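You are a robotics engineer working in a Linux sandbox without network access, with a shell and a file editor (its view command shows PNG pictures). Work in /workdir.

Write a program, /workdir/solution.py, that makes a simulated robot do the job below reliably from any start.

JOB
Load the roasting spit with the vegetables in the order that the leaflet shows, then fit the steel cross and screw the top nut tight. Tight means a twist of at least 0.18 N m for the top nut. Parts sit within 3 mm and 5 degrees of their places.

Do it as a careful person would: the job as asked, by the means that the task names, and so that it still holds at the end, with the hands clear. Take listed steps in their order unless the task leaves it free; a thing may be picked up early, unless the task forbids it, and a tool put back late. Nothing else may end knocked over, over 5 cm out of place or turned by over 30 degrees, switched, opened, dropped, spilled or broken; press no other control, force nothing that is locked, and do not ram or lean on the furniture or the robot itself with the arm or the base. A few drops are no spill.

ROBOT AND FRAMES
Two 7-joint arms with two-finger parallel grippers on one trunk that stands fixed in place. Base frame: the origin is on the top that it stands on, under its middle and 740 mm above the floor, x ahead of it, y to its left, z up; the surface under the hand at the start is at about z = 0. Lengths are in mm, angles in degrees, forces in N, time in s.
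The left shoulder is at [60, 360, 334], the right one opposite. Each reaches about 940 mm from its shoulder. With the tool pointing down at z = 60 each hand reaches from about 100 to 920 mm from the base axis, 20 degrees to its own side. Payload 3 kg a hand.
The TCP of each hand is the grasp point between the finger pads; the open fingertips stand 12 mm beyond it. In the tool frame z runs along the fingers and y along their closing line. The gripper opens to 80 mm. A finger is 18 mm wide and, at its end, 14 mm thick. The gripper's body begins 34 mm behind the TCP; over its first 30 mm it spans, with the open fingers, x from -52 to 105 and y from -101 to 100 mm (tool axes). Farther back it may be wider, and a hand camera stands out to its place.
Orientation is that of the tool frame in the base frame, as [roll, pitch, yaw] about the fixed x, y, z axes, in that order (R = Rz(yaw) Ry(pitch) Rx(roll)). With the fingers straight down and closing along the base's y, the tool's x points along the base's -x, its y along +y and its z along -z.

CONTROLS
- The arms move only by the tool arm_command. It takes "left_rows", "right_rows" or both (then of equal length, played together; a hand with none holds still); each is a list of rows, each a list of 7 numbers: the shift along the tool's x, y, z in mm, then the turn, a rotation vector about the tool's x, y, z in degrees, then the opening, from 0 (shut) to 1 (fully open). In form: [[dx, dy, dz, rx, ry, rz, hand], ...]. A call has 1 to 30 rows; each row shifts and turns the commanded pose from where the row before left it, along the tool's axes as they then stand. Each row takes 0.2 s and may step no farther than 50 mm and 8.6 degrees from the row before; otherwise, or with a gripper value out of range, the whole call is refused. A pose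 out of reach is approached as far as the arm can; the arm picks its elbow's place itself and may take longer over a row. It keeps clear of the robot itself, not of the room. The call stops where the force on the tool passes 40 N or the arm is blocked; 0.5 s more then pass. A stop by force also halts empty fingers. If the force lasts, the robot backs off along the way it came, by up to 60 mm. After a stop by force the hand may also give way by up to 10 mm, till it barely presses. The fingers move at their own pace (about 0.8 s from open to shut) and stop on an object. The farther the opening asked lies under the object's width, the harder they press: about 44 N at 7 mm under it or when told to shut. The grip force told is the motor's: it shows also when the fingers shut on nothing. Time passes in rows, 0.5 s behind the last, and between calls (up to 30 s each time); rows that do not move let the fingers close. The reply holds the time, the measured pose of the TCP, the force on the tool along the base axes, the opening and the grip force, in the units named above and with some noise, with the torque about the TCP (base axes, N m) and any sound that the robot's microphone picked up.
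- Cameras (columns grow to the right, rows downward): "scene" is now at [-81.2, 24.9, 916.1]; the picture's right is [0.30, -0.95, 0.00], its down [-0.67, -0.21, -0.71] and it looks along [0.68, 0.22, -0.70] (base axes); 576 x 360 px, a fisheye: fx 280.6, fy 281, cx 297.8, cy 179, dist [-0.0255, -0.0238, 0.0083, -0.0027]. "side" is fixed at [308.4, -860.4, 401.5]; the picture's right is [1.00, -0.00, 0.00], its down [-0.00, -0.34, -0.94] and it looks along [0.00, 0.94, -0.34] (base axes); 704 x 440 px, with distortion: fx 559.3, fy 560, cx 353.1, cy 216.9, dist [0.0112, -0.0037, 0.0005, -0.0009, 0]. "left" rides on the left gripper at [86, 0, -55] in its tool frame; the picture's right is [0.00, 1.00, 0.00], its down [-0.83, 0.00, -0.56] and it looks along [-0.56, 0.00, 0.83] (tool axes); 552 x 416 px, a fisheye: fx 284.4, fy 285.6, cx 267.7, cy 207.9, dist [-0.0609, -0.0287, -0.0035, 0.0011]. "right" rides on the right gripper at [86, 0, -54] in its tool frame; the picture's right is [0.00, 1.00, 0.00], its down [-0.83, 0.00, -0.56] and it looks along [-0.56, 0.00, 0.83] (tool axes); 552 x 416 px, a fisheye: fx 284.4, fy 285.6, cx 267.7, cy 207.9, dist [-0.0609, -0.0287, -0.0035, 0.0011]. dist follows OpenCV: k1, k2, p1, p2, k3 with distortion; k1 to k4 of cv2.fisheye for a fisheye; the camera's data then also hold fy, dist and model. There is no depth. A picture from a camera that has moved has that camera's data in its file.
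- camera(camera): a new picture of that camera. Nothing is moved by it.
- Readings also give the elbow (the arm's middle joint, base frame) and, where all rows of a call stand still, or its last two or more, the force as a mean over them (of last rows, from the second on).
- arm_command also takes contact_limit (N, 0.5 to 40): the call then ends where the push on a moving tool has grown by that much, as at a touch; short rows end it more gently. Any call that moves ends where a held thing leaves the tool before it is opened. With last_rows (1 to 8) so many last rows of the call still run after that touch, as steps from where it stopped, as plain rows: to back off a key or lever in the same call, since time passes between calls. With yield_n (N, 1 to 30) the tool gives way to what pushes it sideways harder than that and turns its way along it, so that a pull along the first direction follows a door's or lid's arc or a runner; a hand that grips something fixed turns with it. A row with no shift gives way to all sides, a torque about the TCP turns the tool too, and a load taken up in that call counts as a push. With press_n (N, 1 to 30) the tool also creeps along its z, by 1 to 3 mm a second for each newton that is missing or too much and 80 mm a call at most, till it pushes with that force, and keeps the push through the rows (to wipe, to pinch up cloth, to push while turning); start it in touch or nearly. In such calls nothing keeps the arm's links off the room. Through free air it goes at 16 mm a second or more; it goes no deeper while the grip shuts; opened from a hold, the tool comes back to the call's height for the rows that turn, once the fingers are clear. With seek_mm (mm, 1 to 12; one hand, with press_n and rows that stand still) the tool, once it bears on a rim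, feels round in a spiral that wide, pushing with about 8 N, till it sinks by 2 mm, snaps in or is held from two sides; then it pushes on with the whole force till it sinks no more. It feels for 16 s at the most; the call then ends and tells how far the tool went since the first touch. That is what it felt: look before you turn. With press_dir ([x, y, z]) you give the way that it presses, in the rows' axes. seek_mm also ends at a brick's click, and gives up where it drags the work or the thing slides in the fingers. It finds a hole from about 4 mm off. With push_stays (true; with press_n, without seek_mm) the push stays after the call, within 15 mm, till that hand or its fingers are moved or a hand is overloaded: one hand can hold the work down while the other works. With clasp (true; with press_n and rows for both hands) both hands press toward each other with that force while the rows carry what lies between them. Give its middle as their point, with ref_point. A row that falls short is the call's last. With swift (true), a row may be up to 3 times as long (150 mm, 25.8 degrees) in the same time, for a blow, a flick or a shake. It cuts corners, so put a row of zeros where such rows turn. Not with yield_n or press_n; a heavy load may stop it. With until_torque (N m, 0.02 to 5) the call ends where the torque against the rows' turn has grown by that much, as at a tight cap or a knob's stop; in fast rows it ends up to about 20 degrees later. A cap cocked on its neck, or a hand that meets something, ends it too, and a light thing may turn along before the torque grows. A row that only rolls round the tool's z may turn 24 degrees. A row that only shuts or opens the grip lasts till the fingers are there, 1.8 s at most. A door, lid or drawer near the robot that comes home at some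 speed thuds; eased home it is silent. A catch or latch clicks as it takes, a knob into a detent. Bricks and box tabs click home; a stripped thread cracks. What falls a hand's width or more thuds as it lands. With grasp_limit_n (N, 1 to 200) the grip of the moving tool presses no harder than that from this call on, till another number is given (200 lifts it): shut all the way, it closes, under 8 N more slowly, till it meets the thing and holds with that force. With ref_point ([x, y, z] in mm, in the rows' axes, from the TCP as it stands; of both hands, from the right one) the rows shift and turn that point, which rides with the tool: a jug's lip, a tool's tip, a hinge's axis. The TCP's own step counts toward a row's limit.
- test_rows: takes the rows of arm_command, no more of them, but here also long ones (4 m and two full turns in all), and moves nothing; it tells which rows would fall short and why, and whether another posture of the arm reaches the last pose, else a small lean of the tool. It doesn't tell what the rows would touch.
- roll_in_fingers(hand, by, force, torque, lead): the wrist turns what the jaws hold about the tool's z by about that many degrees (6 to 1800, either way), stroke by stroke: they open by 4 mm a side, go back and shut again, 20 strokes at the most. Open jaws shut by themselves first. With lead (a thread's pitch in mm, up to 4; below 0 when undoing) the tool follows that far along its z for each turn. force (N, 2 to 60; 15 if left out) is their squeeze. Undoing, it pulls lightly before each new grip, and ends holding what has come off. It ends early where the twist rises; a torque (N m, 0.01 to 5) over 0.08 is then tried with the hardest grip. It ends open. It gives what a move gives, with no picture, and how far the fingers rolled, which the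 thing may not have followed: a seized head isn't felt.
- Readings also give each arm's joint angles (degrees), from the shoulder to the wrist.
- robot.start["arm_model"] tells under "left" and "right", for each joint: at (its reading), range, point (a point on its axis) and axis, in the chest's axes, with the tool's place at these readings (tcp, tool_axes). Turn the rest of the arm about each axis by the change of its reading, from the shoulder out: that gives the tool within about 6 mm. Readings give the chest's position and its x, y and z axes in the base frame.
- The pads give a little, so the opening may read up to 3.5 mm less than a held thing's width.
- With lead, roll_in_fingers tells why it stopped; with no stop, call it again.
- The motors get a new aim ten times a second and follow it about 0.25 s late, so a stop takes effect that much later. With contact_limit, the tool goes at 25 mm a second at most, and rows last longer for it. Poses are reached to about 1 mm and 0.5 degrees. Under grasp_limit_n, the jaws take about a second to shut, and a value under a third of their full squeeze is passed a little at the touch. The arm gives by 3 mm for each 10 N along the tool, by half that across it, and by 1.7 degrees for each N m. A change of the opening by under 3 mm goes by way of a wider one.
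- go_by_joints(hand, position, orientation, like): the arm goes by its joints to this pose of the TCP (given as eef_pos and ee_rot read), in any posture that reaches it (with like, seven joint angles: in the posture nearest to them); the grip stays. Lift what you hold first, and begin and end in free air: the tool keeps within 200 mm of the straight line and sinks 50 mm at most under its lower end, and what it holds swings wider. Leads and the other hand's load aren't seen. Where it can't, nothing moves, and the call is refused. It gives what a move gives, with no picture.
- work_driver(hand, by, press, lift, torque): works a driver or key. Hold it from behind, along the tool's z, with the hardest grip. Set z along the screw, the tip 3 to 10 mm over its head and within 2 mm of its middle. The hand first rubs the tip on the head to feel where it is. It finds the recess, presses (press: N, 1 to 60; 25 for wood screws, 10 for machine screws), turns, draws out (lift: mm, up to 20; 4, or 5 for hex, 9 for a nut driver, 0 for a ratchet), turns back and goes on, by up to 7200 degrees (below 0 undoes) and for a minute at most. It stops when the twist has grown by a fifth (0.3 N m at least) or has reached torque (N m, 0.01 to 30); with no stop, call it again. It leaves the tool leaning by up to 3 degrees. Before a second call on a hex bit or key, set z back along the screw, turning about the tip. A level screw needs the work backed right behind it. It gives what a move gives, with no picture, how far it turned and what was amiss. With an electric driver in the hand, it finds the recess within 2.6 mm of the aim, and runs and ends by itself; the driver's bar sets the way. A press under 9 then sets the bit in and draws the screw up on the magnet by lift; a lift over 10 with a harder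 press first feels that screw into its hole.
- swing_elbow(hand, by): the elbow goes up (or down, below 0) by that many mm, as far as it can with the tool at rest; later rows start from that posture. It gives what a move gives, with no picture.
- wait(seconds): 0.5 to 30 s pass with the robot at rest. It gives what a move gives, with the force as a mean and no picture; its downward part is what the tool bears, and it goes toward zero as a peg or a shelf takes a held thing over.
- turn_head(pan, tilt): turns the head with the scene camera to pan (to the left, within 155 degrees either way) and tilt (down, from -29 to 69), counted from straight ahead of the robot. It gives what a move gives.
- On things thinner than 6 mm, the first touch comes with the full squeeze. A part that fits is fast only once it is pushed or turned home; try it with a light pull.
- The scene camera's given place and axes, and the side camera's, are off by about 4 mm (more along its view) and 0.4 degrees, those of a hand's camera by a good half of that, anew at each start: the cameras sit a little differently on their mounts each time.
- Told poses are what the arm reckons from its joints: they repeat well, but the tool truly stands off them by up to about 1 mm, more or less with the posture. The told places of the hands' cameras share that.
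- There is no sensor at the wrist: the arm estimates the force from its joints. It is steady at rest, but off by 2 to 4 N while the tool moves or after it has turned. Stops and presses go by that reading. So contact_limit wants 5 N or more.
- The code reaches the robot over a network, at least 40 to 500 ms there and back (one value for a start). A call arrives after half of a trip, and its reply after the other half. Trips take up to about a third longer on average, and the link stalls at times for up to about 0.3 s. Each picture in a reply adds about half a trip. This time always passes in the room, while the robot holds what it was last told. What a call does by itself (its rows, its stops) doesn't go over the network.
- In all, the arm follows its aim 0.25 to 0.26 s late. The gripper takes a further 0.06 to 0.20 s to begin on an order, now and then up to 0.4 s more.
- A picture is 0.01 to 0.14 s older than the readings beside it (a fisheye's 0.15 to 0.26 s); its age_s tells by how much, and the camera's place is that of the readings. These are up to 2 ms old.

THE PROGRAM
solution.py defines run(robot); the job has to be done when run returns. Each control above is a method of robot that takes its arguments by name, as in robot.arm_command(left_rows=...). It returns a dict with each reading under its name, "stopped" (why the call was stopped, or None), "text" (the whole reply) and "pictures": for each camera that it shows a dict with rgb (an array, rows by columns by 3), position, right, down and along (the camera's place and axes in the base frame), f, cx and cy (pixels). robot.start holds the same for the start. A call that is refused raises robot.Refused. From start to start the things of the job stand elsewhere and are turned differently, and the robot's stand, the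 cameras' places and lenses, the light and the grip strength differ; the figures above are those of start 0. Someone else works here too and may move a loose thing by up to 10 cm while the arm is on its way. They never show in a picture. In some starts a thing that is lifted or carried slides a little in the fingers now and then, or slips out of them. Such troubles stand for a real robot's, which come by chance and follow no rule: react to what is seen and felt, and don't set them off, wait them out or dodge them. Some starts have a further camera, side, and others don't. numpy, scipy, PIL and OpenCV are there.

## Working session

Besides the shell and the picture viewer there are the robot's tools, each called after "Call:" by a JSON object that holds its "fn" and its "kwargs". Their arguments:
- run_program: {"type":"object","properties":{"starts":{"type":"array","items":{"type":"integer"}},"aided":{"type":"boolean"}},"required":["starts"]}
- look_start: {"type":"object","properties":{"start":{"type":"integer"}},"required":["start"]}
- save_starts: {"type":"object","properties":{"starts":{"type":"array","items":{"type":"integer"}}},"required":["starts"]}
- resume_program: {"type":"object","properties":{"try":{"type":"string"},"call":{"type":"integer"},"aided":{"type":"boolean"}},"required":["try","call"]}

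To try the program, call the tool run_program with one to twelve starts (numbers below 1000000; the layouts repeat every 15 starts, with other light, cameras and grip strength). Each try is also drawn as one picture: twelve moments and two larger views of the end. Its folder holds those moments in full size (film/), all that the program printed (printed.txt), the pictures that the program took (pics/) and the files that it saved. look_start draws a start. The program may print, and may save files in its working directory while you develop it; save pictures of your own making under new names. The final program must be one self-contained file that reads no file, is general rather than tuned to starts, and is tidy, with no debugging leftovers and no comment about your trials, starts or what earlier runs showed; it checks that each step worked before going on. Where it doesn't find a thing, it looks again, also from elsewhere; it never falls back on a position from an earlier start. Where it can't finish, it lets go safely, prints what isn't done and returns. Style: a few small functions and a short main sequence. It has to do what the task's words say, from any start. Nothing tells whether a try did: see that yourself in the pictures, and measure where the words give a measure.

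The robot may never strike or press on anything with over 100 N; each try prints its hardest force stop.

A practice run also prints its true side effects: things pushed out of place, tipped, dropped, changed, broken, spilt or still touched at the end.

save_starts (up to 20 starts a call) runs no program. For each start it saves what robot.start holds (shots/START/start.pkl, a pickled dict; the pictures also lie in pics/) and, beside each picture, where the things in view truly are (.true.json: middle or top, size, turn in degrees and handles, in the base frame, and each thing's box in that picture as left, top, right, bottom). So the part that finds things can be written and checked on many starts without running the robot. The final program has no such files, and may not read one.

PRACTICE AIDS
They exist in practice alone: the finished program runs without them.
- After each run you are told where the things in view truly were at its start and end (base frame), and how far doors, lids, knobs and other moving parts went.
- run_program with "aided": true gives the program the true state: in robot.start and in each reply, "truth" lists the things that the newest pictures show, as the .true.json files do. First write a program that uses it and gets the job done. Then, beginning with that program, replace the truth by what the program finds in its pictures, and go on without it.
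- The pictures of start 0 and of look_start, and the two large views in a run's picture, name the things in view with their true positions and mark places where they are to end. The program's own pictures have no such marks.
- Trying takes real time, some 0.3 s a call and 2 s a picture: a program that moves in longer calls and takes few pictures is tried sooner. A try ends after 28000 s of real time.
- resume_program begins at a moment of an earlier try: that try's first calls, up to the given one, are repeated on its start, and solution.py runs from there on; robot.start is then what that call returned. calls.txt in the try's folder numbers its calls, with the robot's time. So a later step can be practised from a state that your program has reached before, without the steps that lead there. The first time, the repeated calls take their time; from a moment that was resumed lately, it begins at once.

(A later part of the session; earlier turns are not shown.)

View /workdir/v/a.png

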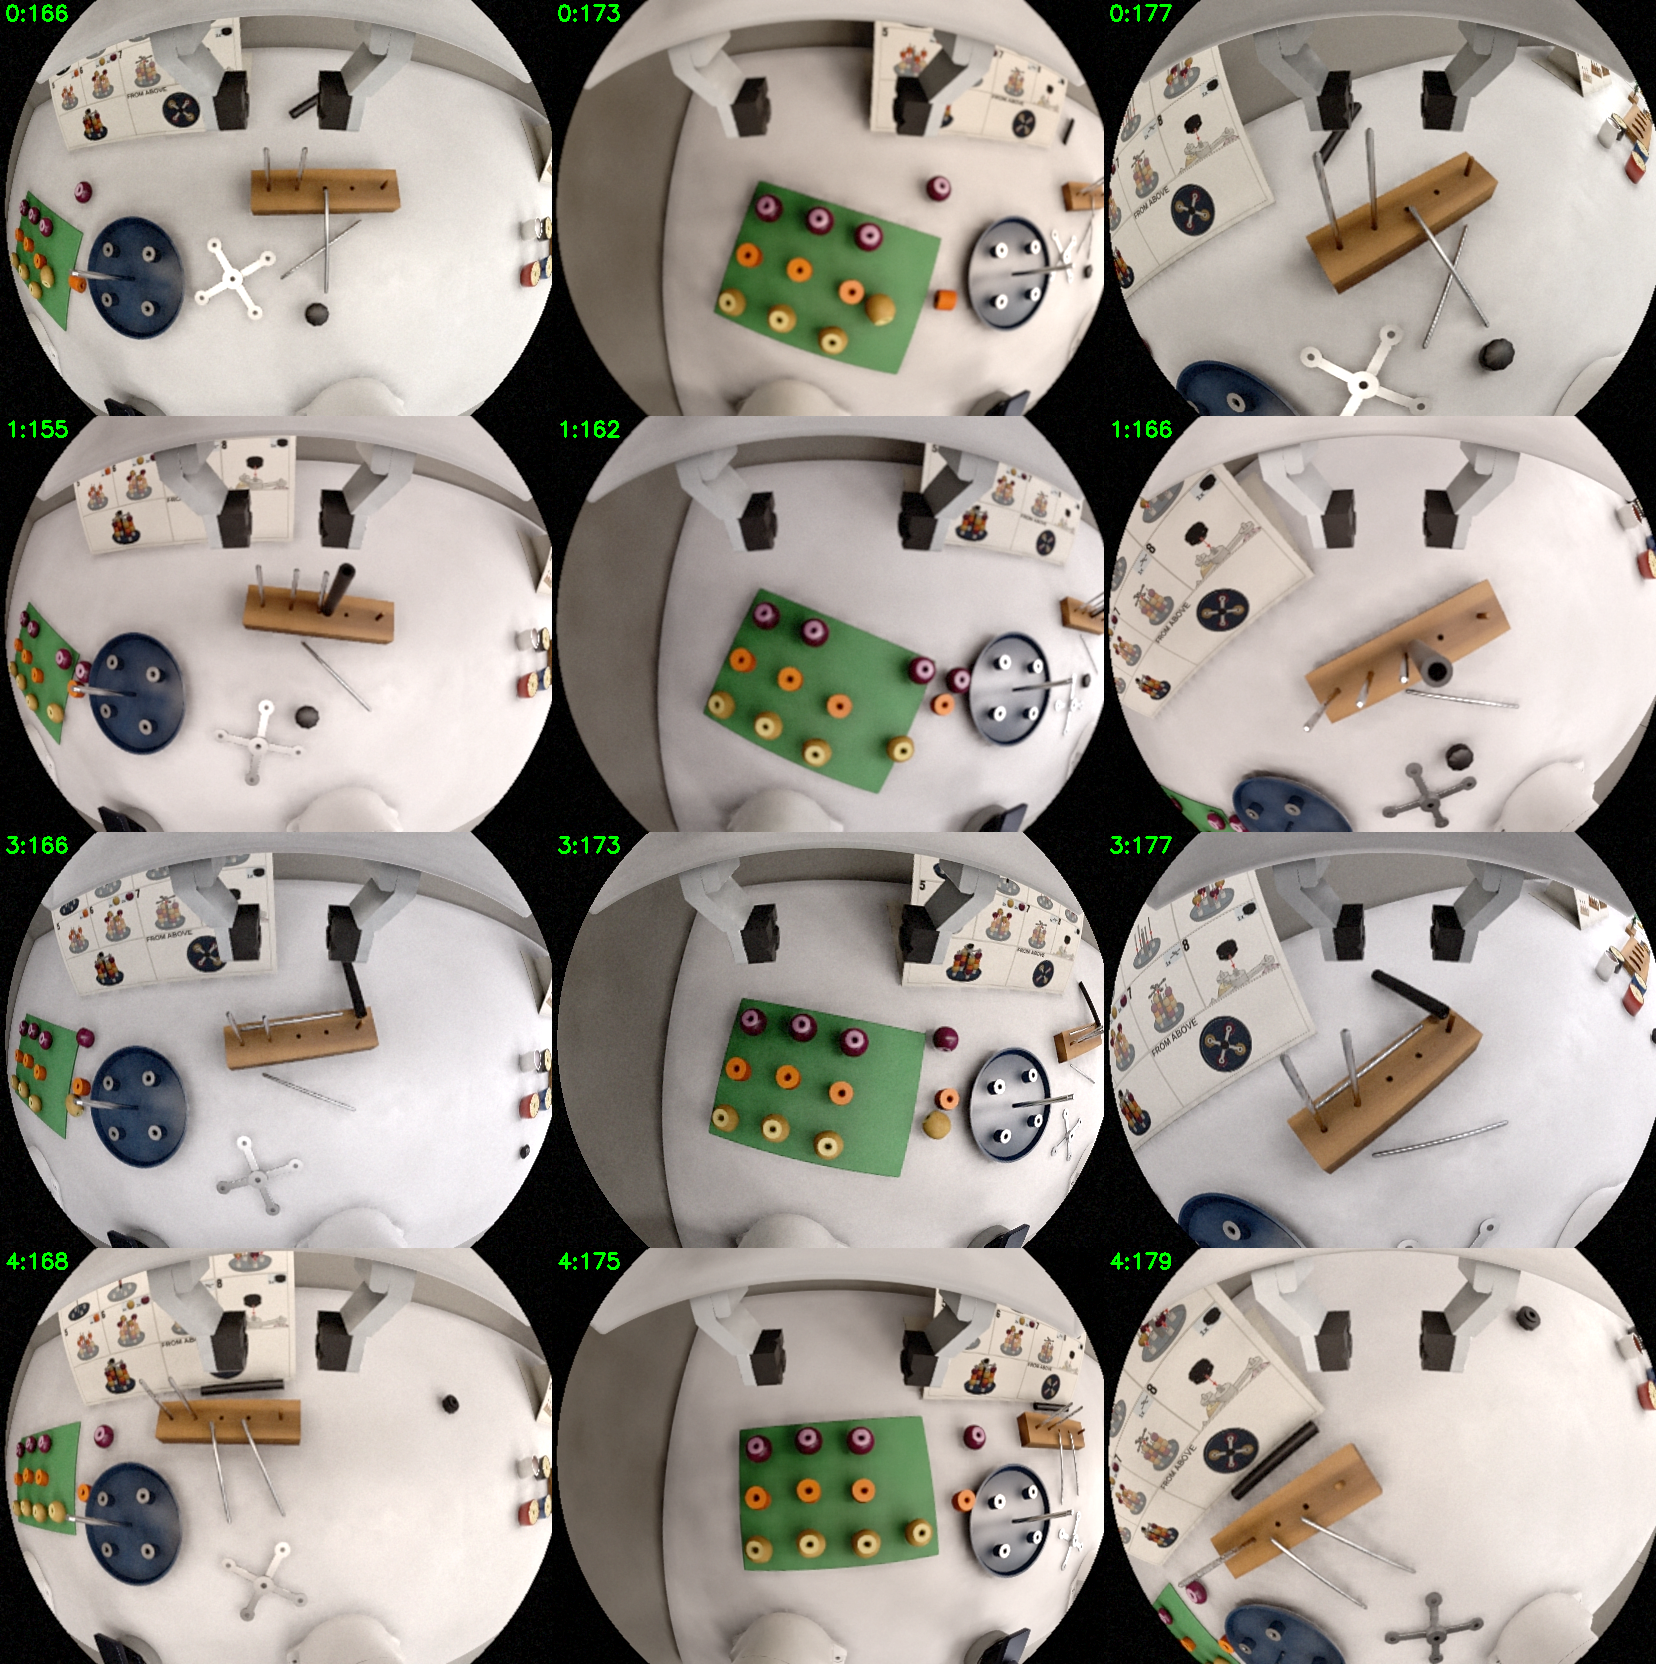

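```bash
cd /workdir && cat mk.sh && cat src/a_vision.py src/b_hand.py
```

```text
#!/bin/sh
cd /workdir; cat src/a_vision.py src/b_hand.py src/c_table.py src/d_job.py $* dev/log.py > solution.py; python -m py_compile solution.py
"""Load the roasting spit as its leaflet shows, fit the steel cross and tighten the top nut.

A pose is [x, y, z, yaw, tilt, roll] in mm and degrees: of a thing's middle, or of a hand's TCP.
A hand with all angles at 0 points down, its camera looking along +x; a tilt below 0 brings the camera on top.
"""
import copy
import itertools
from dataclasses import dataclass, replace

import cv2
import numpy as np
from scipy.spatial.transform import Rotation

X, Y, Z, YAW, TILT, ROLL = range(6)
SAFE = 225  # a TCP at this height clears everything on the table
PLAY = 18   # the fingers open this much wider than a thing


# ---------------------------------------------------------------- geometry and shapes

def pose(*values):
    return np.r_[values + (0.0,) * 6][:6]


def axes(p):
    return Rotation.from_euler('ZYX', p[..., 3:6] * [1, -1, 1], degrees=True).as_matrix()


def placed(points, p):
    """Points of a thing at one pose, or at each of several."""
    return np.asarray(points, float) @ np.swapaxes(axes(p), -1, -2) + p[..., None, :3]


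def pose_of(position, matrix):
    yaw, tilt, roll = np.arctan2(matrix[[1, 2, 2], [0, 0, 1]], [matrix[0, 0], np.hypot(*matrix[:2, 0]), matrix[2, 2]])
    return np.r_[position, np.degrees([yaw, tilt, roll])]


def joined(frame, p):
    """A pose given in a frame, as seen from outside that frame."""
    return pose_of(placed([p[:3]], frame)[0], axes(frame) @ axes(p))


def inverse(p):
    return pose_of(-p[:3] @ axes(p), axes(p).T)


def raised(p, by):
    return p + pose(0, 0, by)


def apart(p, q):
    """Level distance."""
    return np.linalg.norm(p[..., :2] - q[..., :2], axis=-1)


def polar(radius, angle):
    return radius * np.array([np.cos(np.radians(angle)), np.sin(np.radians(angle))])


def round_body(*profile, at=(0, 0)):
    """Points of a body of revolution whose profile is given as (radius, z) pairs."""
    return np.array([[*(at + polar(r, a)), z] for r, z in profile for a in range(0, 360, 6)])


def rod(radius, bottom, top, *ends, at=(0, 0)):
    return round_body(*[(radius, z) for z in np.linspace(bottom, top, 8)], *ends, at=at)


def block(length, width, height):
    """Points along the level edges of a block."""
    grid = np.array(list(itertools.product(np.linspace(-1, 1, 31), np.linspace(-1, 1, 31), (-1, 1))))
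    return grid[abs(grid[:, :2]).max(axis=1) == 1] * [length / 2, width / 2, height / 2]


@dataclass(eq=False)
class Shape:
    name: str
    width: float        # where the fingers take it
    height: float
    colour: tuple       # lowest and highest hue, saturation and brightness
    pieces: list        # convex clouds of points whose outlines show as edges
    least: float        # the share of the outline that must show
    period: float = 0   # the turn after which it looks the same again; 0 if round
    pinch: float = 0    # how far above its middle the fingers take it

    @property
    def radius(self):
        return apart(np.concatenate(self.pieces), pose()).max()


def vegetable(name, width, flat, height, colour):
    profile = [(np.sqrt(width ** 2 - (width ** 2 - flat ** 2) * t * t) / 2, t * height / 2) for t in np.linspace(-1, 1, 13)]
    return Shape(name, width, height, colour, [round_body(*profile), round_body(profile[-1]), round_body((4.8, height / 2))], 0.5)


DARK = (-90, 0, 0), (270, 1, 0.45)
BLACK = (-90, 0, 0), (270, 0.4, 0.45)
MIRROR = (-90, 0, 0), (270, 1, 9)
SOCKETS = [polar(58, a) for a in (45, 135, 225, 315)]   # far left, near left, near right, far right
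PAN_FLOOR, SOCKET_TOP, SKEWER_TOP, POST_TOP = 12, 38.2, 162, 176
POST = rod(4, 40, POST_TOP - 3, (2.5, POST_TOP))
PAN = Shape('pan', 198, 0, DARK, [round_body((98.7, 27))] + [round_body((11.1, SOCKET_TOP), at=s) for s in SOCKETS], 0.25, 90)
BOARD = Shape('board', 222, 8, ((85, 0.25, 0.05), (145, 1, 9)), [block(296, 222, 8)], 0.35, 180)
RACK = Shape('rack', 60, 34, ((20, 0.45, 0.1), (40, 1, 9)), [block(219.5, 59.7, 34)], 0.5, 180)
SLEEVE = Shape('sleeve', 18, 135, DARK, [rod(9, -67.5, 67.5)], 0.55, pinch=55.5)
SKEWER = Shape('skewer', 6, 150, MIRROR, [rod(3, -75, 71, (1, 75))], 0.25, pinch=55)
POTATO = vegetable('potato', 40, 25.2, 38, ((36, 0.3, 0.1), (65, 1, 9)))
CARROT = vegetable('carrot', 31.6, 31.4, 28, ((5, 0.45, 0.1), (36, 1, 9)))
ONION = vegetable('onion', 40, 23.4, 34, ((-60, 0.18, 0.05), (3, 1, 9)))
CROSS = Shape('cross', 28, 19, MIRROR, [round_body((14, 9.5)), round_body((4.4, 9.5))]
              + [round_body((r, -2.5), at=s) for s in SOCKETS for r in (11, 3.6)]
              + [placed(block(96, 12, 0), pose(0, 0, -3.5, a)) for a in (45, 135)], 0.42, 90, pinch=4.5)
NUT = Shape('nut', 33, 20, BLACK, [round_body((16.5, -4), (16.5, 10))], 0.7, pinch=3)


# ---------------------------------------------------------------- seeing

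class Picture:
    """A white-balanced fisheye picture with the strength and direction of its edges."""

    def __init__(self, data):
        self.position = np.array(data['position'], float)
        self.axes = Rotation.from_matrix(np.transpose([data['right'], data['down'], data['along']])).as_matrix()
        self.focal, self.centre = np.array([data['f'], data['fy']]), np.array([data['cx'], data['cy']])
        self.lens = [*data['dist'][::-1], 1]
        rgb = cv2.GaussianBlur(np.float32(data['rgb']), (0, 0), 0.8)
        grey = rgb.min(axis=2)
        rgb /= np.median(rgb[grey >= np.percentile(grey, 85)], axis=0)
        self.hsv = cv2.cvtColor(rgb, cv2.COLOR_RGB2HSV)
        self.hsv[..., 0] = (self.hsv[..., 0] + 90) % 360 - 90
        down, right = np.gradient(rgb, axis=(0, 1))
        self.edges = ((right + 1j * down) ** 2).sum(axis=2)
        self.noise = 10 * np.median(abs(self.edges))
        self.grain = np.pad((self.edges / (abs(self.edges) + self.noise))[1:-1, 1:-1], 1)

    def moved(self, position, camera_axes):
        other = copy.copy(self)
        other.position, other.axes = position, camera_axes
        return other

    def corrected(self, error):
        """The same picture with its camera shifted and turned along its own axes."""
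        return self.moved(self.position + self.axes @ error[:3], self.axes @ axes(error)) if error.any() else self

    def project(self, points):
        """Pixels of points, as complex numbers: column + 1j * row."""
        x, y, z = np.moveaxis(np.float32((points - self.position) @ self.axes), -1, 0)
        off_axis = np.hypot(x, y) + 1e-6
        angle = np.minimum(np.arctan2(off_axis, z), 1.3)
        scale = angle * np.polyval(self.lens, angle ** 2) / off_axis
        return x * scale * self.focal[0] + self.centre[0] + 1j * (y * scale * self.focal[1] + self.centre[1])

    def shows(self, points):
        """Whether the points lie in the part of a hand camera's picture that the fingers leave clear."""
        pixels = self.project(points)
        off_centre = (pixels - complex(*self.centre)) / self.focal[0]
        return np.all((pixels.imag > 0) & (off_centre.imag < 0.26) & (abs(off_centre) < 0.85))

    def outline(self, shape, p):
        """Points along the outlines of a shape and a step further along each, in the shape's own axes."""
        points, further = [], []
        for piece in shape.pieces:
            pixels = self.project(placed(piece, p))
            hull = cv2.convexHull(np.float32(np.c_[pixels.real, pixels.imag]), returnPoints=False).ravel()
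            hull = np.r_[hull, hull[0]]
            run = np.r_[0, np.cumsum(abs(np.diff(pixels[hull])))]
            stations = np.linspace(0, run[-1], int(4 * run[-1] ** 0.5) + 1, endpoint=False)
            for out, step in (points, 0), (further, 0.3):
                out.append(np.transpose([np.interp(stations + step, run, c) for c in piece[hull].T]))
        return np.concatenate(points), np.concatenate(further)

    def trace(self, outline, p):
        """Pixels and normals of an outline."""
        pixels, further = (self.project(placed(points, p)) for points in outline)
        return pixels, 1j * np.exp(1j * np.angle(further - pixels))

    def match(self, shape, poses):
        """How well the edges follow the shape's outline at each pose: 1 fully, 0 by chance."""
        cells = np.rint((poses - np.median(poses, axis=0)) / [150, 150, 150, 30, 30, 30]) @ 40.0 ** np.arange(6)
        scores = np.zeros(len(poses))
        for cell in np.unique(cells):
            alike = poses[cells == cell]
            outline = [points[::len(points) // 120 + 1] for points in self.outline(shape, alike.mean(axis=0))]
            pixels, normals = self.trace(outline, alike)
            scores[cells == cell] = (lookup(self.grain, pixels) * normals.conj() ** 2).real.mean(axis=1)
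        return scores

    def nearest_edges(self, pixels, normals, span):
        """The strongest edge within span pixels along each normal, and its weight."""
        steps = np.arange(-span, span + 0.05, 0.1)
        probes = pixels[:, None] + normals[:, None] * steps
        edges = cv2.remap(np.dstack([self.edges.real, self.edges.imag]), np.float32(probes.real), np.float32(probes.imag), cv2.INTER_CUBIC)
        strength = np.maximum((edges @ [1, 1j] * normals[:, None].conj() ** 2).real, 0)
        best, peak = steps[strength.argmax(axis=1)], strength.max(axis=1)
        return pixels + normals * best, peak / (peak + self.noise) * (abs(best) < span - 0.05)

    def coloured(self, shape, points):
        """The share of the shape's colour round each point."""
        return lookup(cv2.blur(cv2.inRange(self.hsv, *shape.colour) / 255, (7, 7)), self.project(points))

    def filled(self, shape, p):
        """Whether the shape's colour fills most of its outline."""
        inner = np.multiply.outer([0.4, 0.6, 0.8], self.outline(shape, p)[0])
        return self.coloured(shape, placed(inner, p)).mean() > 0.5


def lookup(image, pixels):
    rows, columns = image.shape
    return image[np.clip(np.rint(pixels.imag), 0, rows - 1).astype(int), np.clip(np.rint(pixels.real), 0, columns - 1).astype(int)]


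def around(p, *ranges):
    """A grid of poses round p; each range is (coordinate, reach, step)."""
    offsets = [np.zeros(1)] * 6
    for coordinate, reach, step in ranges:
        offsets[coordinate] = step * np.arange(-(reach // step), reach // step + 1)
    return p + np.stack(np.meshgrid(*offsets, indexing='ij'), axis=-1).reshape(-1, 6)


def refine(pictures, shape, p, free, spans=(4, 2.5, 1.5)):
    """Fit the free coordinates of a pose to the edges; gives the pose and the share of the outline that fits.

    Six more coordinates behind the pose stand for an error in the camera's mount."""
    select = np.eye(len(p))[list(free)]
    for span in spans:
        seen = []
        for picture in pictures:
            outline = picture.outline(shape, p)
            pixels, normals = picture.corrected(p[6:]).trace(outline, p)
            seen.append((picture, outline[0], normals, *picture.nearest_edges(pixels, normals, span)))
        weights = np.concatenate([s[-1] for s in seen])

        def misfit(change):
            trial = p + change @ select
            return np.concatenate([((picture.corrected(trial[6:]).project(placed(points, trial)) - edges) / normals).real
                                   for picture, points, normals, edges, _ in seen])

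        change = robust_fit(misfit, weights, len(select))
        quality = np.mean(weights * (abs(misfit(change)) < 1))
        p = p + change @ select
    return p, quality


def robust_fit(misfit, weights, size):
    """The small change that brings most of the misfits to zero."""
    start, change = misfit(np.zeros(size)), np.zeros(size)
    slopes = np.transpose([(misfit(step) - start) / 0.1 for step in 0.1 * np.eye(size)])
    for scale in np.geomspace(3, 0.4, 12):
        trust = weights / (1 + ((start + slopes @ change) / scale) ** 2)
        change = -np.linalg.solve(slopes.T * trust @ slopes + 0.1 * np.eye(size), slopes.T * trust @ start)
    return change


def find(pictures, shape, poses, free=(X, Y, YAW), most=1):
    """The poses, refined, at which the shape shows best."""
    poses = poses[pictures[0].coloured(shape, poses[:, :3]) > 0.3]
    if not len(poses):
        return []
    scores, found = np.mean([picture.match(shape, poses) for picture in pictures], axis=0), []
    while scores.max() > 0.15 and len(found) < most + 3:
        best = poses[scores.argmax()]
        found.append(refine(pictures, shape, best, free))
        scores[apart(poses, best) < 10 + shape.width / 2] = 0
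    found.sort(key=lambda f: -f[1])
    return [p for p, quality in found if quality > shape.least and pictures[0].filled(shape, p)][:most]


# ---------------------------------------------------------------- moving

class Setback(Exception):
    """A step did not work."""


class Hand:
    """One arm. It keeps count of its commanded pose, since rows are steps from that pose."""

    DOWN = np.diag([-1.0, 1, -1])
    CAMERA = np.array([-85.7, 0, 55])

    def __init__(self, robot, side):
        self.robot, self.side, self.reply = robot, side, robot.start
        self.shoulder = np.add(robot.start['chest position'], robot.start['arm_model'][side]['point'][0])
        self.pose = self.measured()
        self.opening = self.reading('gripper_width')
        self.camera_error = pose()
        self.load = None    # the thing in the fingers, with its pose in the hand's frame

    def reading(self, name):
        return self.reply[f'{self.side}_{name}']

    def measured(self):
        tool = Rotation.from_euler('xyz', self.reading('ee_rot'), degrees=True).as_matrix()
        return self.unwound(pose_of(self.reading('eef_pos'), tool @ self.DOWN))

    def bearing(self, p):
        return np.angle(complex(*(p[:2] - self.shoulder[:2])), deg=True)

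    def unwound(self, p):
        """The same pose with its yaw nearest to the middle of the wrist's range."""
        middle = self.bearing(p) + 45
        return pose(*p[:3], middle + (p[YAW] - middle + 180) % 360 - 180, *p[4:])

    def reaches(self, p):
        """Whether the arm can come down on this pose with its elbow up."""
        up, outward = axes(p)[:, 2], np.r_[polar(1, self.bearing(p)), 0]
        across = outward - up * (up @ outward)
        wrist = p[:3] + 207 * up - 88 * across / np.linalg.norm(across) - self.shoulder
        return np.hypot(*wrist[:2]) > 222 and np.linalg.norm(wrist) < 690 and -85 < p[YAW] - self.bearing(p) < 165

    def room(self, p, points, opening):
        """The distance of each point from the hand at this pose."""
        gap = opening / 2
        boxes = np.array([[(-9, gap, -12), (9, gap + 14, 34)], [(-11, gap, 10), (11, gap + 28, 34)],      # fingers
                          [(-20, 0, 34), (20, 101, 100)], [(-31, 0, 43), (31, 101, 100)],                 # body
                          [(-115, 0, 50), (52, 20, 95)], [(-50, 0, 100), (50, 50, 260)]])                 # camera, wrist
        local = placed(points, inverse(p))[:, None]
        local[..., Y] = abs(local[..., Y])
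        return np.linalg.norm(local - np.clip(local, boxes[:, 0], boxes[:, 1]), axis=2).min(axis=1)

    def path(self, way, step, turn):
        """Poses from the present one through those of the way, on arcs round the shoulder."""
        path = [self.pose]
        for goal in way:
            start = path[-1]
            here, there = (complex(*(p[:2] - self.shoulder[:2])) for p in (start, goal))
            length = np.hypot(abs(np.log(there / here)) * max(abs(here), abs(there)), goal[Z] - start[Z])
            count = int(max(length / step, np.linalg.norm((goal - start)[3:]) / turn)) + 1
            for share in np.arange(1, count + 1) / count:
                spot = complex(*self.shoulder[:2]) + here * (there / here) ** share
                path.append(np.r_[spot.real, spot.imag, (start + (goal - start) * share)[2:]])
        return path

    def rows(self, path):
        tools = axes(np.array(path)) @ self.DOWN
        rows = [[*(before.T @ shift[:3]), *Rotation.from_matrix(before.T @ after).as_rotvec(degrees=True), min(self.opening / 80, 1)]
                for shift, before, after in zip(np.diff(path, axis=0), tools, tools[1:])]
        return {f'{self.side}_rows': np.array(rows).tolist()}

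    def can_go(self, *way):
        return 'fall short' not in self.robot.test_rows(**self.rows(self.path(way, 150, 45)))['text']

    def take_reply(self, reply):
        """Bring the counted pose toward the measured one; tells whether the call ran to its end."""
        self.reply = reply
        arrived = not reply['stopped'] and 'out of reach' not in reply['text']
        error = self.measured() - self.pose
        self.pose = self.pose + error * np.where(arrived & (abs(error) < [2, 2, 2, 1, 1, 1]), 0.2, 1)
        return arrived

    def try_move(self, *way, step=45, **options):
        way += way[-1:]
        while way:
            path = self.path(way, step, 8)
            path, way = path[:31], path[31:]
            reply = self.robot.arm_command(**self.rows(path), **options)
            self.pose = path[-1]
            if not self.take_reply(reply):
                return False
        return True

    def move(self, *way, **options):
        if not self.try_move(*way, **options):
            raise Setback(f'the {self.side} arm stopped short: {self.reply["stopped"] or "out of reach"}')

    def safe_height(self):
        return SAFE + (max(self.load.shape.height / 2 - self.load.pose[Z] - 30, 0) if self.load else 0)

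    def route(self, goal):
        """Up, across and down."""
        return [raised(p, max(self.safe_height() - p[Z], 0)) for p in (self.pose, goal)] + [goal]

    def travel(self, goal):
        self.move(*self.route(goal))

    def rise(self):
        self.move(self.route(self.pose)[0])

    def park(self):
        inward = -20 * np.sign(self.shoulder[Y])
        if self.pose[Z] < 740:
            self.travel(pose(*(self.shoulder[:2] + polar(340, inward)), 750, inward, 20))

    def lift_elbow(self):
        if abs(self.reading('joint angles')[2]) > 15:
            self.take_reply(self.robot.swing_elbow(hand=self.side, by=150))

    def grip(self, opening):
        self.opening = opening
        self.take_reply(self.robot.arm_command(**self.rows([self.pose] * 2)))

    def holds(self, shape):
        return 0.85 * shape.width - 2 < self.reading('gripper_width') < shape.width + 3

    def look(self):
        picture = Picture(self.robot.camera(camera=self.side)['pictures'][self.side])
        return picture.moved(placed([self.CAMERA], self.measured())[0], picture.axes).corrected(self.camera_error)

    def view(self, spot, yaw, tilt, aside=0, above=0):
        """The pose from which the camera has a spot of the table in the clear part of its picture."""
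        p = pose(0, 0, self.safe_height() + above, yaw, tilt)
        camera = placed([self.CAMERA], p)[0]
        p[:2] = spot[:2] - camera[:2] - polar(camera[Z] * np.tan(np.radians(tilt + 21)), yaw) + polar(aside, yaw + 90)
        return self.unwound(p)

    def look_from(self, views):
        """A picture from the first of the views that the arm reaches, or None."""
        for view in views:
            if self.reaches(view) and self.can_go(*self.route(view)):
                self.travel(view)
                return self.look()
        return None
```

```bash
cd /workdir && cat src/c_table.py src/d_job.py dev/log.py
```

```text
# ---------------------------------------------------------------- what stands on the table

STOCK = {BOARD: 1, RACK: 1, SLEEVE: 1, SKEWER: 4, POTATO: 4, CARROT: 4, ONION: 4, CROSS: 1, NUT: 1}
RACK_SLOTS = {SLEEVE: ([82], 34), SKEWER: ([-85, -45, -5, 35], 6)}     # places along the rack, height of the foot


@dataclass(eq=False)
class Thing:
    shape: Shape
    pose: np.ndarray

    def points(self):
        return placed(np.concatenate(self.shape.pieces)[1::4], self.pose)


class Table:
    """The pan, the parts fitted to it (in the pan's frame) and the loose things, as last seen."""

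    def __init__(self, shoulders):
        self.pan, self.fitted, self.loose, self.shoulders = None, [], [], shoulders
        self.trunk = [rod(45, 0, 400)] + [rod(85, 0, 400, at=shoulder[:2]) for shoulder in shoulders]
        self.extent = np.zeros(3)

    def all(self, shape):
        return [thing for thing in self.loose if thing.shape is shape]

    def missing(self, shape):
        return STOCK[shape] - sum(thing.shape is shape for thing in self.loose + self.fitted)

    def level(self, poses):
        """The height of the surface under each pose."""
        level = np.where(apart(poses, self.pan) < PAN.width / 2, PAN_FLOOR, 0.0)
        for board in self.all(BOARD):
            inside = abs(placed(poses[:, :3], inverse(board.pose))) < BOARD.pieces[0].max(axis=0)
            level[inside[:, X] & inside[:, Y]] = BOARD.height
        return level

    def stands(self, shape, centre, reach):
        """The poses round the centre in which a thing may stand."""
        if shape in RACK_SLOTS:
            slots, foot = RACK_SLOTS[shape]
            feet = [joined(rack.pose, pose(x, 0, foot - RACK.height / 2)) for rack in self.all(RACK) for x in np.outer(slots, (1, -1)).flat]
            poses = np.reshape([around(p, (Y, 2, 1), (X, 2, 1), (TILT, 2, 1), (ROLL, 2, 1)) for p in feet], (-1, 6))
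        else:
            step = reach / (45 if shape in (BOARD, RACK) else 75)
            poses = around(pose(*centre[:2]), (X, reach, step), (Y, reach, step), (YAW, shape.period / 2, 4))
            poses = poses[apart(poses, self.pan) > PAN.width / 2 + 10]
            poses[:, Z] = self.level(poses)
        poses[:, :3] = placed([[0, 0, shape.height / 2]], poses)[:, 0]
        return poses

    def update(self, picture, centre, reach):
        """Find anew the things round the centre, and those that are missing."""
        self.loose = [t for t in self.loose if apart(t.pose, centre) > reach - 10 or not picture.shows(t.points())]
        for shape in filter(self.missing, STOCK):
            poses = self.stands(shape, centre, reach)
            for known in self.all(shape):
                poses = poses[apart(poses, known.pose) > 25]
            free = (TILT, ROLL) if shape in RACK_SLOTS else (X, Y, YAW)
            self.loose += [Thing(shape, p) for p in find([picture], shape, poses, free, self.missing(shape))]
        self.extent = np.max([self.extent] + [thing.points().max(axis=0) for thing in self.loose], axis=0)

    def obstacles(self, but=None):
        """Clouds of points to keep clear of. The last is a slope behind the things, where the leaflet may stand."""
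        spit = PAN.pieces + [POST] + [part.points() for part in self.fitted]
        pegs = [placed(rod(4, 17, 49, at=(x, 0))[::10], rack.pose) for rack in self.all(RACK) for x in (-82, 82)]
        slope = np.array([[self.extent[X] + 10 + z / 2, y, z] for y in range(-600, 800, 20) for z in range(0, 300, 20)])
        wall = np.array([[x, self.extent[Y] + 95, z] for x in range(0, 700, 30) for z in range(0, 600, 30)])
        return [placed(points, self.pan) for points in spit] + [t.points() for t in self.loose if t is not but] + pegs + self.trunk + [slope, wall]

    def has_room(self, hand, p):
        return hand.room(p, np.concatenate(self.obstacles()), 80).min() > 3

    def hand_poses(self, hand, thing, holds):
        """The poses at which a hand has room to hold a thing in one of the ways given, the best first."""
        clouds, options = self.obstacles(but=thing), []
        points, starts = np.concatenate(clouds), np.cumsum([0] + [len(cloud) for cloud in clouds[:-1]])
        for hold, yaw in itertools.product(holds, range(0, 360, thing.shape.period or 15)):
            p = hand.unwound(joined(joined(thing.pose, pose(0, 0, 0, yaw)), inverse(hold)))
            if hand.reaches(p):
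                room = np.minimum(*(hand.room(q, points, thing.shape.width + PLAY) for q in (p, hover(p))))
                crowding = np.exp(-np.minimum.reduceat(room, starts) / 8).sum()
                if room.min() > 3:
                    options.append((crowding + abs(p[TILT]) / 100 + abs(p[YAW] - hand.bearing(p) - 20) / 400, p))
        return [p for _, p in sorted(options, key=lambda option: option[0])]

    def free_spots(self, shape, near):
        """Level spots with room for a thing, handy for the right arm, the nearest first."""
        spots = around(pose(*self.pan[:2]), (X, 200, 20), (Y, 600, 20))
        left, right = (apart(spots, shoulder) for shoulder in self.shoulders)
        spots = spots[(spots[:, X] > 180) & (spots[:, X] < self.extent[X] - 40) & (left > 240) & (right > 335) & (right < 720)]
        spots[:, Z] = self.level(spots) + shape.height / 2
        points = np.concatenate(self.obstacles())
        return sorted((p for p in spots if apart(points, p).min() > shape.radius + 15), key=lambda p: apart(p, near))


def hover(p):
    return p + pose(*axes(p)[:, 2] * 60)


def hold(shape, tilt):
    """The pose of a thing in the frame of a hand that took it at this tilt."""
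    return inverse(joined(pose(0, 0, shape.pinch, 0, tilt), pose(0, 0, 5)))


# ---------------------------------------------------------------- the job

def leaflet():
    """The parts in the leaflet's order, each at its place in the pan's frame."""
    def part(shape, at, foot):
        return Thing(shape, pose(*at, foot + shape.height / 2))

    parts = [part(SLEEVE, (0, 0), PAN_FLOOR)] + [part(SKEWER, socket, PAN_FLOOR) for socket in SOCKETS]
    for layer in range(3):
        for socket, stack in zip(SOCKETS, [(ONION, CARROT, POTATO), (POTATO, CARROT, ONION)] * 2):
            parts.append(part(stack[layer], socket, SOCKET_TOP + sum(shape.height for shape in stack[:layer])))
    sleeve_top = PAN_FLOOR + SLEEVE.height
    return parts + [part(CROSS, (0, 0), sleeve_top), part(NUT, (0, 0), sleeve_top + CROSS.height)]


class Cook:
    """The right hand fits every part, pointing down. A part that it cannot take so is first set down elsewhere."""

    TILTS = (0, -12, -24, -32, -40, -46)

    def __init__(self, robot):
        self.robot = robot
        self.left, self.right = self.hands = Hand(robot, 'left'), Hand(robot, 'right')
        self.table = Table([hand.shoulder for hand in self.hands])
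        self.hand = self.right

    def use(self, hand):
        if hand is not self.hand:
            self.hand.park()
        self.hand = hand
        return hand

    def look_round(self):
        for hand in self.hands:
            hand.park()
        self.spot_pan()
        self.measure_pan(self.use(self.left), calibrate=True)
        self.survey(self.left, 300)
        self.measure_pan(self.use(self.right), calibrate=True)
        self.survey(self.right, -240)

    def spot_pan(self):
        anywhere = around(pose(300, 100), (X, 210, 5), (Y, 500, 5), (YAW, 45, 5))
        for pan, tilt in (10, 66), (40, 58), (-20, 58):
            self.robot.turn_head(pan=pan, tilt=tilt)
            self.robot.wait(seconds=0.5)
            picture = Picture(self.robot.camera(camera='scene')['pictures']['scene'])
            for self.table.pan in find([picture], replace(PAN, least=0.6), anywhere):
                return
        raise Setback('the pan is not to be seen')

    def measure_pan(self, hand, calibrate=False):
        """Fit the pan to pictures from several sides and, to calibrate, the mount of the hand's camera too."""
        table = self.table
        skewers = [part.points() for part in table.fitted if part.shape is SKEWER]
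        spit = replace(PAN, pieces=PAN.pieces + (skewers or [POST]))
        for _ in range(3):
            pictures = [hand.look_from(hand.view(table.pan, hand.bearing(table.pan) + yaw, t, aside, above) for t in (tilt, -35, 20))
                        for yaw, tilt, aside, above in ((0, -15, 0, 150), (-65, 0, 50, 0), (60, 0, -50, 0), (140, 0, 0, 0))]
            pictures = [picture for picture in pictures if picture]
            for pan in find(pictures[:1], spit, around(table.pan, (X, 120, 4), (Y, 120, 4), (YAW, 45, 4))):
                if calibrate:
                    fit, quality = refine(pictures, spit, np.r_[pan, pose()], (X, Y, YAW, *range(6, 12)), (9, 6, 4, 2.5, 1.5, 1.5))
                else:
                    fit, quality = refine(pictures, PAN, refine(pictures, spit, pan, (X, Y, YAW))[0], (X, Y))
                note('pan', fit, quality)
                if quality > (0.65 if calibrate else PAN.least):
                    table.pan, hand.camera_error = fit[:6], fit[6:] if calibrate else hand.camera_error
                    return
        raise Setback('the pan cannot be measured')

    def survey(self, hand, across):
        """Look down on the table beside the pan."""
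        centre = self.table.pan + pose(20, across)
        picture = hand.look_from(hand.view(centre, yaw, tilt, above=110) for yaw in (0, hand.bearing(centre)) for tilt in (-20, 0, -35))
        if picture:
            self.table.update(picture, centre, 260)

    def search(self, shape):
        for hand, across in (self.right, -240), (self.right, 0), (self.left, 300), (self.left, 100), (self.right, -420):
            if not self.table.all(shape):
                self.survey(self.use(hand), across)

    def plan_grasp(self, shape):
        """The hand, the thing of this kind and the hand's pose that make the easiest grasp."""
        self.search(shape)
        things = sorted(self.table.all(shape), key=lambda thing: apart(thing.pose, self.right.shoulder))
        for tilt, hand, thing in itertools.product(self.TILTS, (self.right, self.left), things):
            if tilt and apart(thing.pose, hand.shoulder) > 400:
                continue
            for grasp in self.table.hand_poses(hand, thing, [hold(shape, tilt)])[:3]:
                if self.use(hand).can_go(*hand.route(hover(grasp)), grasp):
                    return hand, thing, grasp
        raise Setback(f'no {shape.name} is {"within reach" if things else "to be seen"}')

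    def pick(self, shape):
        hand, thing, grasp = self.plan_grasp(shape)
        note('PICK', shape.name, hand.side, thing.pose, grasp)
        hand.opening = shape.width + PLAY
        views = [hand.view(thing.pose, grasp[YAW] - turn, grasp[TILT], aside) for turn, aside in ((20, 80), (-20, -80), (50, 0), (-50, 0), (0, 0))]
        from_aside = hand.look_from([view for view in views if self.table.has_room(hand, view)] + [hand.route(hover(grasp))[1]])
        hand.lift_elbow()
        self.table.update(from_aside, thing.pose, 130)
        same = [other for other in self.table.all(shape) if apart(other.pose, thing.pose) < 12]
        grasps = self.table.hand_poses(hand, same[0], [hold(shape, joined(inverse(thing.pose), grasp)[TILT])]) if same else []
        grasps = [p for p in grasps if abs(p[YAW] - grasp[YAW]) < 10]
        if not grasps:
            raise Setback(f'things have moved round the {shape.name}')
        thing, grasp = same[0], grasps[0]
        hand.travel(hover(grasp))
        offset = joined(inverse(thing.pose), grasp)
        thing.pose = pinpoint([hand.look(), from_aside], thing)
        note('pinpoint', thing.pose)
        grasp = hand.unwound(joined(thing.pose, offset))
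        hand.move(hover(grasp), (hover(grasp) * 2 + grasp) / 3)
        hand.move(grasp, step=5, contact_limit=12)
        hand.grip(0)
        if not hand.holds(shape):
            raise Setback(f'the fingers missed the {shape.name}')
        hand.load = Thing(shape, squared(joined(inverse(hand.measured()), thing.pose), shape))
        note('load', hand.load.pose)
        self.table.loose.remove(thing)
        foot = joined(thing.pose, pose(0, 0, -shape.height / 2))
        hand.move(hand.unwound(joined(raised(pose(*foot[:4]), shape.height / 2), offset)))

    def set_down(self, hand):
        shape = hand.load.shape
        hand.rise()
        for spot in self.table.free_spots(shape, hand.pose)[:60]:
            thing = Thing(shape, spot)
            goals = self.table.hand_poses(hand, thing, [hand.load.pose])
            if goals and self.table.hand_poses(self.right, thing, [hold(shape, 0)]) and hand.can_go(*hand.route(goals[0])):
                note('SET DOWN', spot, goals[0])
                hand.travel(raised(goals[0], 15))
                if self.load_has_slid(hand, hand.look()):
                    return
                hand.try_move(raised(goals[0], 0.5), step=3, contact_limit=8)
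                self.let_go(hand)
                self.table.loose.append(thing)
                return
        raise Setback(f'there is no room to set the {shape.name} down')

    def let_go(self, hand):
        hand.grip(hand.load.shape.width + PLAY)
        hand.load = None
        hand.move(hover(hand.pose), hand.route(hover(hand.pose))[1], step=25)

    def load_has_slid(self, hand, picture):
        """Compare the held thing with where it was in the fingers, and take note of a change."""
        shape, was = hand.load.shape, hand.load.pose
        if not hand.holds(shape):
            raise Setback(f'the {shape.name} slipped out of the fingers')
        to_hand = inverse(hand.measured())
        picture = picture.moved(placed([picture.position], to_hand)[0], axes(to_hand) @ picture.axes)
        note('held', shape.name, was, *refine([picture], shape, was, (X, Y, Z, TILT, ROLL)))
        return False

    def insert(self, part):
        """Put the held part in its place; False if it must be aimed anew."""
        hand, shape = self.right, part.shape
        seat = joined(self.table.pan, part.pose)
        spike = POST_TOP if shape in (SLEEVE, CROSS, NUT) else SKEWER_TOP
        stroke = (SOCKET_TOP if shape is SKEWER else spike) - (seat[Z] - shape.height / 2)
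        short = max(spike - 29 - (seat[Z] - hand.load.pose[Z]), 7 if shape is NUT else 0.5)    # keeps the palm off the spike
        goals = self.table.hand_poses(hand, Thing(shape, raised(seat, short)), [hand.load.pose])
        goal = next((p for p in goals[:6] if hand.can_go(*hand.route(p))), None)
        if goal is None:
            raise Setback(f'the place of the {shape.name} is out of reach')
        note('INSERT', shape.name, seat, goal)
        above = raised(goal, stroke - short + 8)
        hand.travel(raised(above, 15))
        picture = hand.look()
        if self.load_has_slid(hand, picture) or self.pan_has_moved(picture):
            return False
        hand.move(above)
        lower(hand, goal)
        if shape is NUT:
            tighten(hand)
        self.let_go(hand)
        return True

    def pan_has_moved(self, picture):
        seen, quality = refine([picture], PAN, self.table.pan, (X, Y))
        note('pan check', seen - self.table.pan, quality)
        moved = quality < PAN.least or apart(seen, self.table.pan) > 1.2
        if moved:
            self.measure_pan(self.right)
        return moved

    def is_seated(self, part):
        hand = self.use(self.right)
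        for turn in 0, 90, -90:
            seat = joined(self.table.pan, part.pose)
            picture = hand.look_from([hand.view(seat, hand.pose[YAW] + turn, 0)])
            if picture:
                seen, quality = refine([picture], part.shape, seat, (X, Y, YAW), (6, 4, 2.5, 1.5))
                note('seated', seen - seat, quality, picture.filled(part.shape, seen))
                if quality > 0.3 and picture.filled(part.shape, seen):
                    return True
        return False

    def back_off(self):
        hand = self.hand
        if hand.load and not hand.holds(hand.load.shape):
            hand.load = None
        if not hand.load and not hand.opening:
            hand.grip(hand.reading('gripper_width') + PLAY)
        hand.rise()

    def fit(self, part):
        for _ in range(12):
            try:
                if not self.hand.load:
                    self.pick(part.shape)
                elif self.hand is self.left or abs(self.hand.load.pose[TILT]) > 8:
                    self.set_down(self.hand)
                elif self.insert(part) and self.is_seated(part):
                    self.table.fitted.append(part)
                    return
            except Setback as setback:
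                print(f'{part.shape.name}: {setback}')
                self.back_off()
        raise Setback(f'the {part.shape.name} could not be fitted')


def pinpoint(pictures, thing):
    """The exact pose of a thing in two close pictures."""
    if thing.shape in RACK_SLOTS:
        found = find(pictures, thing.shape, around(thing.pose, (X, 4, 1), (Y, 4, 1), (TILT, 3, 0.7), (ROLL, 3, 0.7)), (X, Y, TILT, ROLL))
    else:
        found = find(pictures, thing.shape, around(thing.pose, (X, 5, 1), (Y, 5, 1), (Z, 8, 2)), (X, Y, Z, YAW))
    if not found:
        raise Setback(f'the {thing.shape.name} is no longer where it was')
    return found[0]


def squared(p, shape):
    """The pose of a thing in the hand once the fingers have centred it."""
    up = axes(p)[:, 2]
    return joined(pose(p[X], 0, p[Z], 0, np.degrees(np.arctan2(-up[X], up[Z]))), pose(0, 0, 0, (p[YAW] + 45) % 90 - 45 if shape.period else 0))


def lower(hand, goal, slack=3):
    """Lower the held part to the goal, feeling for the hole where it bears on a rim."""
    for _ in range(3):
        if hand.pose[Z] < goal[Z] + slack or hand.try_move(goal, step=4, contact_limit=9) or hand.pose[Z] < goal[Z] + slack:
            return
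        hand.try_move(hand.pose, press_n=8, seek_mm=4)
        goal = pose(*hand.pose[:2], *goal[2:])
    raise Setback(f'the {hand.load.shape.name} does not go home')


def tighten(hand):
    hand.try_move(hand.pose, press_n=6)
    for _ in range(5):
        hand.take_reply(hand.robot.roll_in_fingers(hand=hand.side, by=1080, force=20, torque=0.3, lead=1.25))
        if 'rose to the torque' in hand.reply['text']:
            return
    raise Setback('the nut does not get tight')


def run(robot):
    cook, parts = Cook(robot), leaflet()
    try:
        cook.look_round()
        for part in parts:
            cook.fit(part)
        print('Done: the spit is loaded and its nut is tight.')
    except (Setback, robot.Refused) as trouble:
        print(f'Stopped: {trouble}. Not fitted:', ', '.join(part.shape.name for part in parts[len(cook.table.fitted):]))
    cook.hand.park()


# ---- development log
import pickle as _pk, time as _tm
np.set_printoptions(precision=1, suppress=True, linewidth=200)
_out=[]
_print=print
def note(*a):
    if not _out: _out.append(open('log.txt','w'))
    _print(*a,file=_out[0],flush=True)
def print(*a): _print(*a); note('PRINT',*a)
class _Robot:
    def __init__(s,r): s.r=r; s.start=r.start; s.Refused=r.Refused; s.n=0; s.log=[]; s.t=_tm.time(); s.truth={}
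    def __getattr__(s,name):
        def call(**kw):
            r=getattr(s.r,name)(**kw); s.n+=1
            s.log.append((s.n,name,kw,{k:v for k,v in r.items() if k!='pictures'}))
            h=kw.get('hand') or ('left' if 'left_rows' in kw else 'right')
            ex=[l for l in r['text'].split('\n') if not any(w in l.split(':')[0] for w in('clock','eef_pos','ee_rot','_force','mean force','_moment','_width','joint angles','_elbow','chest','head pan','allow a turn'))]
            o={k:v for k,v in kw.items() if 'rows' not in k}
            if h+'_eef_pos' in r: note('   #%d %.0fs/%.0f %s %s'%(s.n,r['clock'],_tm.time()-s.t,name[:4],h[0]),o or '',r[h+'_eef_pos'],r[h+'_ee_rot'],'F',r[h+'_force'],'Mz',r[h+'_moment'][2],'w',r[h+'_gripper_width'],r[h+'_grasp_force'],'q',[round(q) for q in r[h+'_joint angles']],*ex)
            else: note('   #%d %s'%(s.n,name),o or h,*(ex if name!='camera' else []))
            return r
        return call
_look=Hand.look
def _logged_look(self):
    p=_look(self); self.robot.log.append((self.robot.n,'look',self.side,dict(position=p.position,axes=p.axes,hand=self.measured(),error=self.camera_error,width=self.reading('gripper_width')))); return p
Hand.look=_logged_look
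_run=run
def run(robot):
    r=_Robot(robot)
    try: _run(r)
    finally: _pk.dump(r.log,open('log.pkl','wb'))
```

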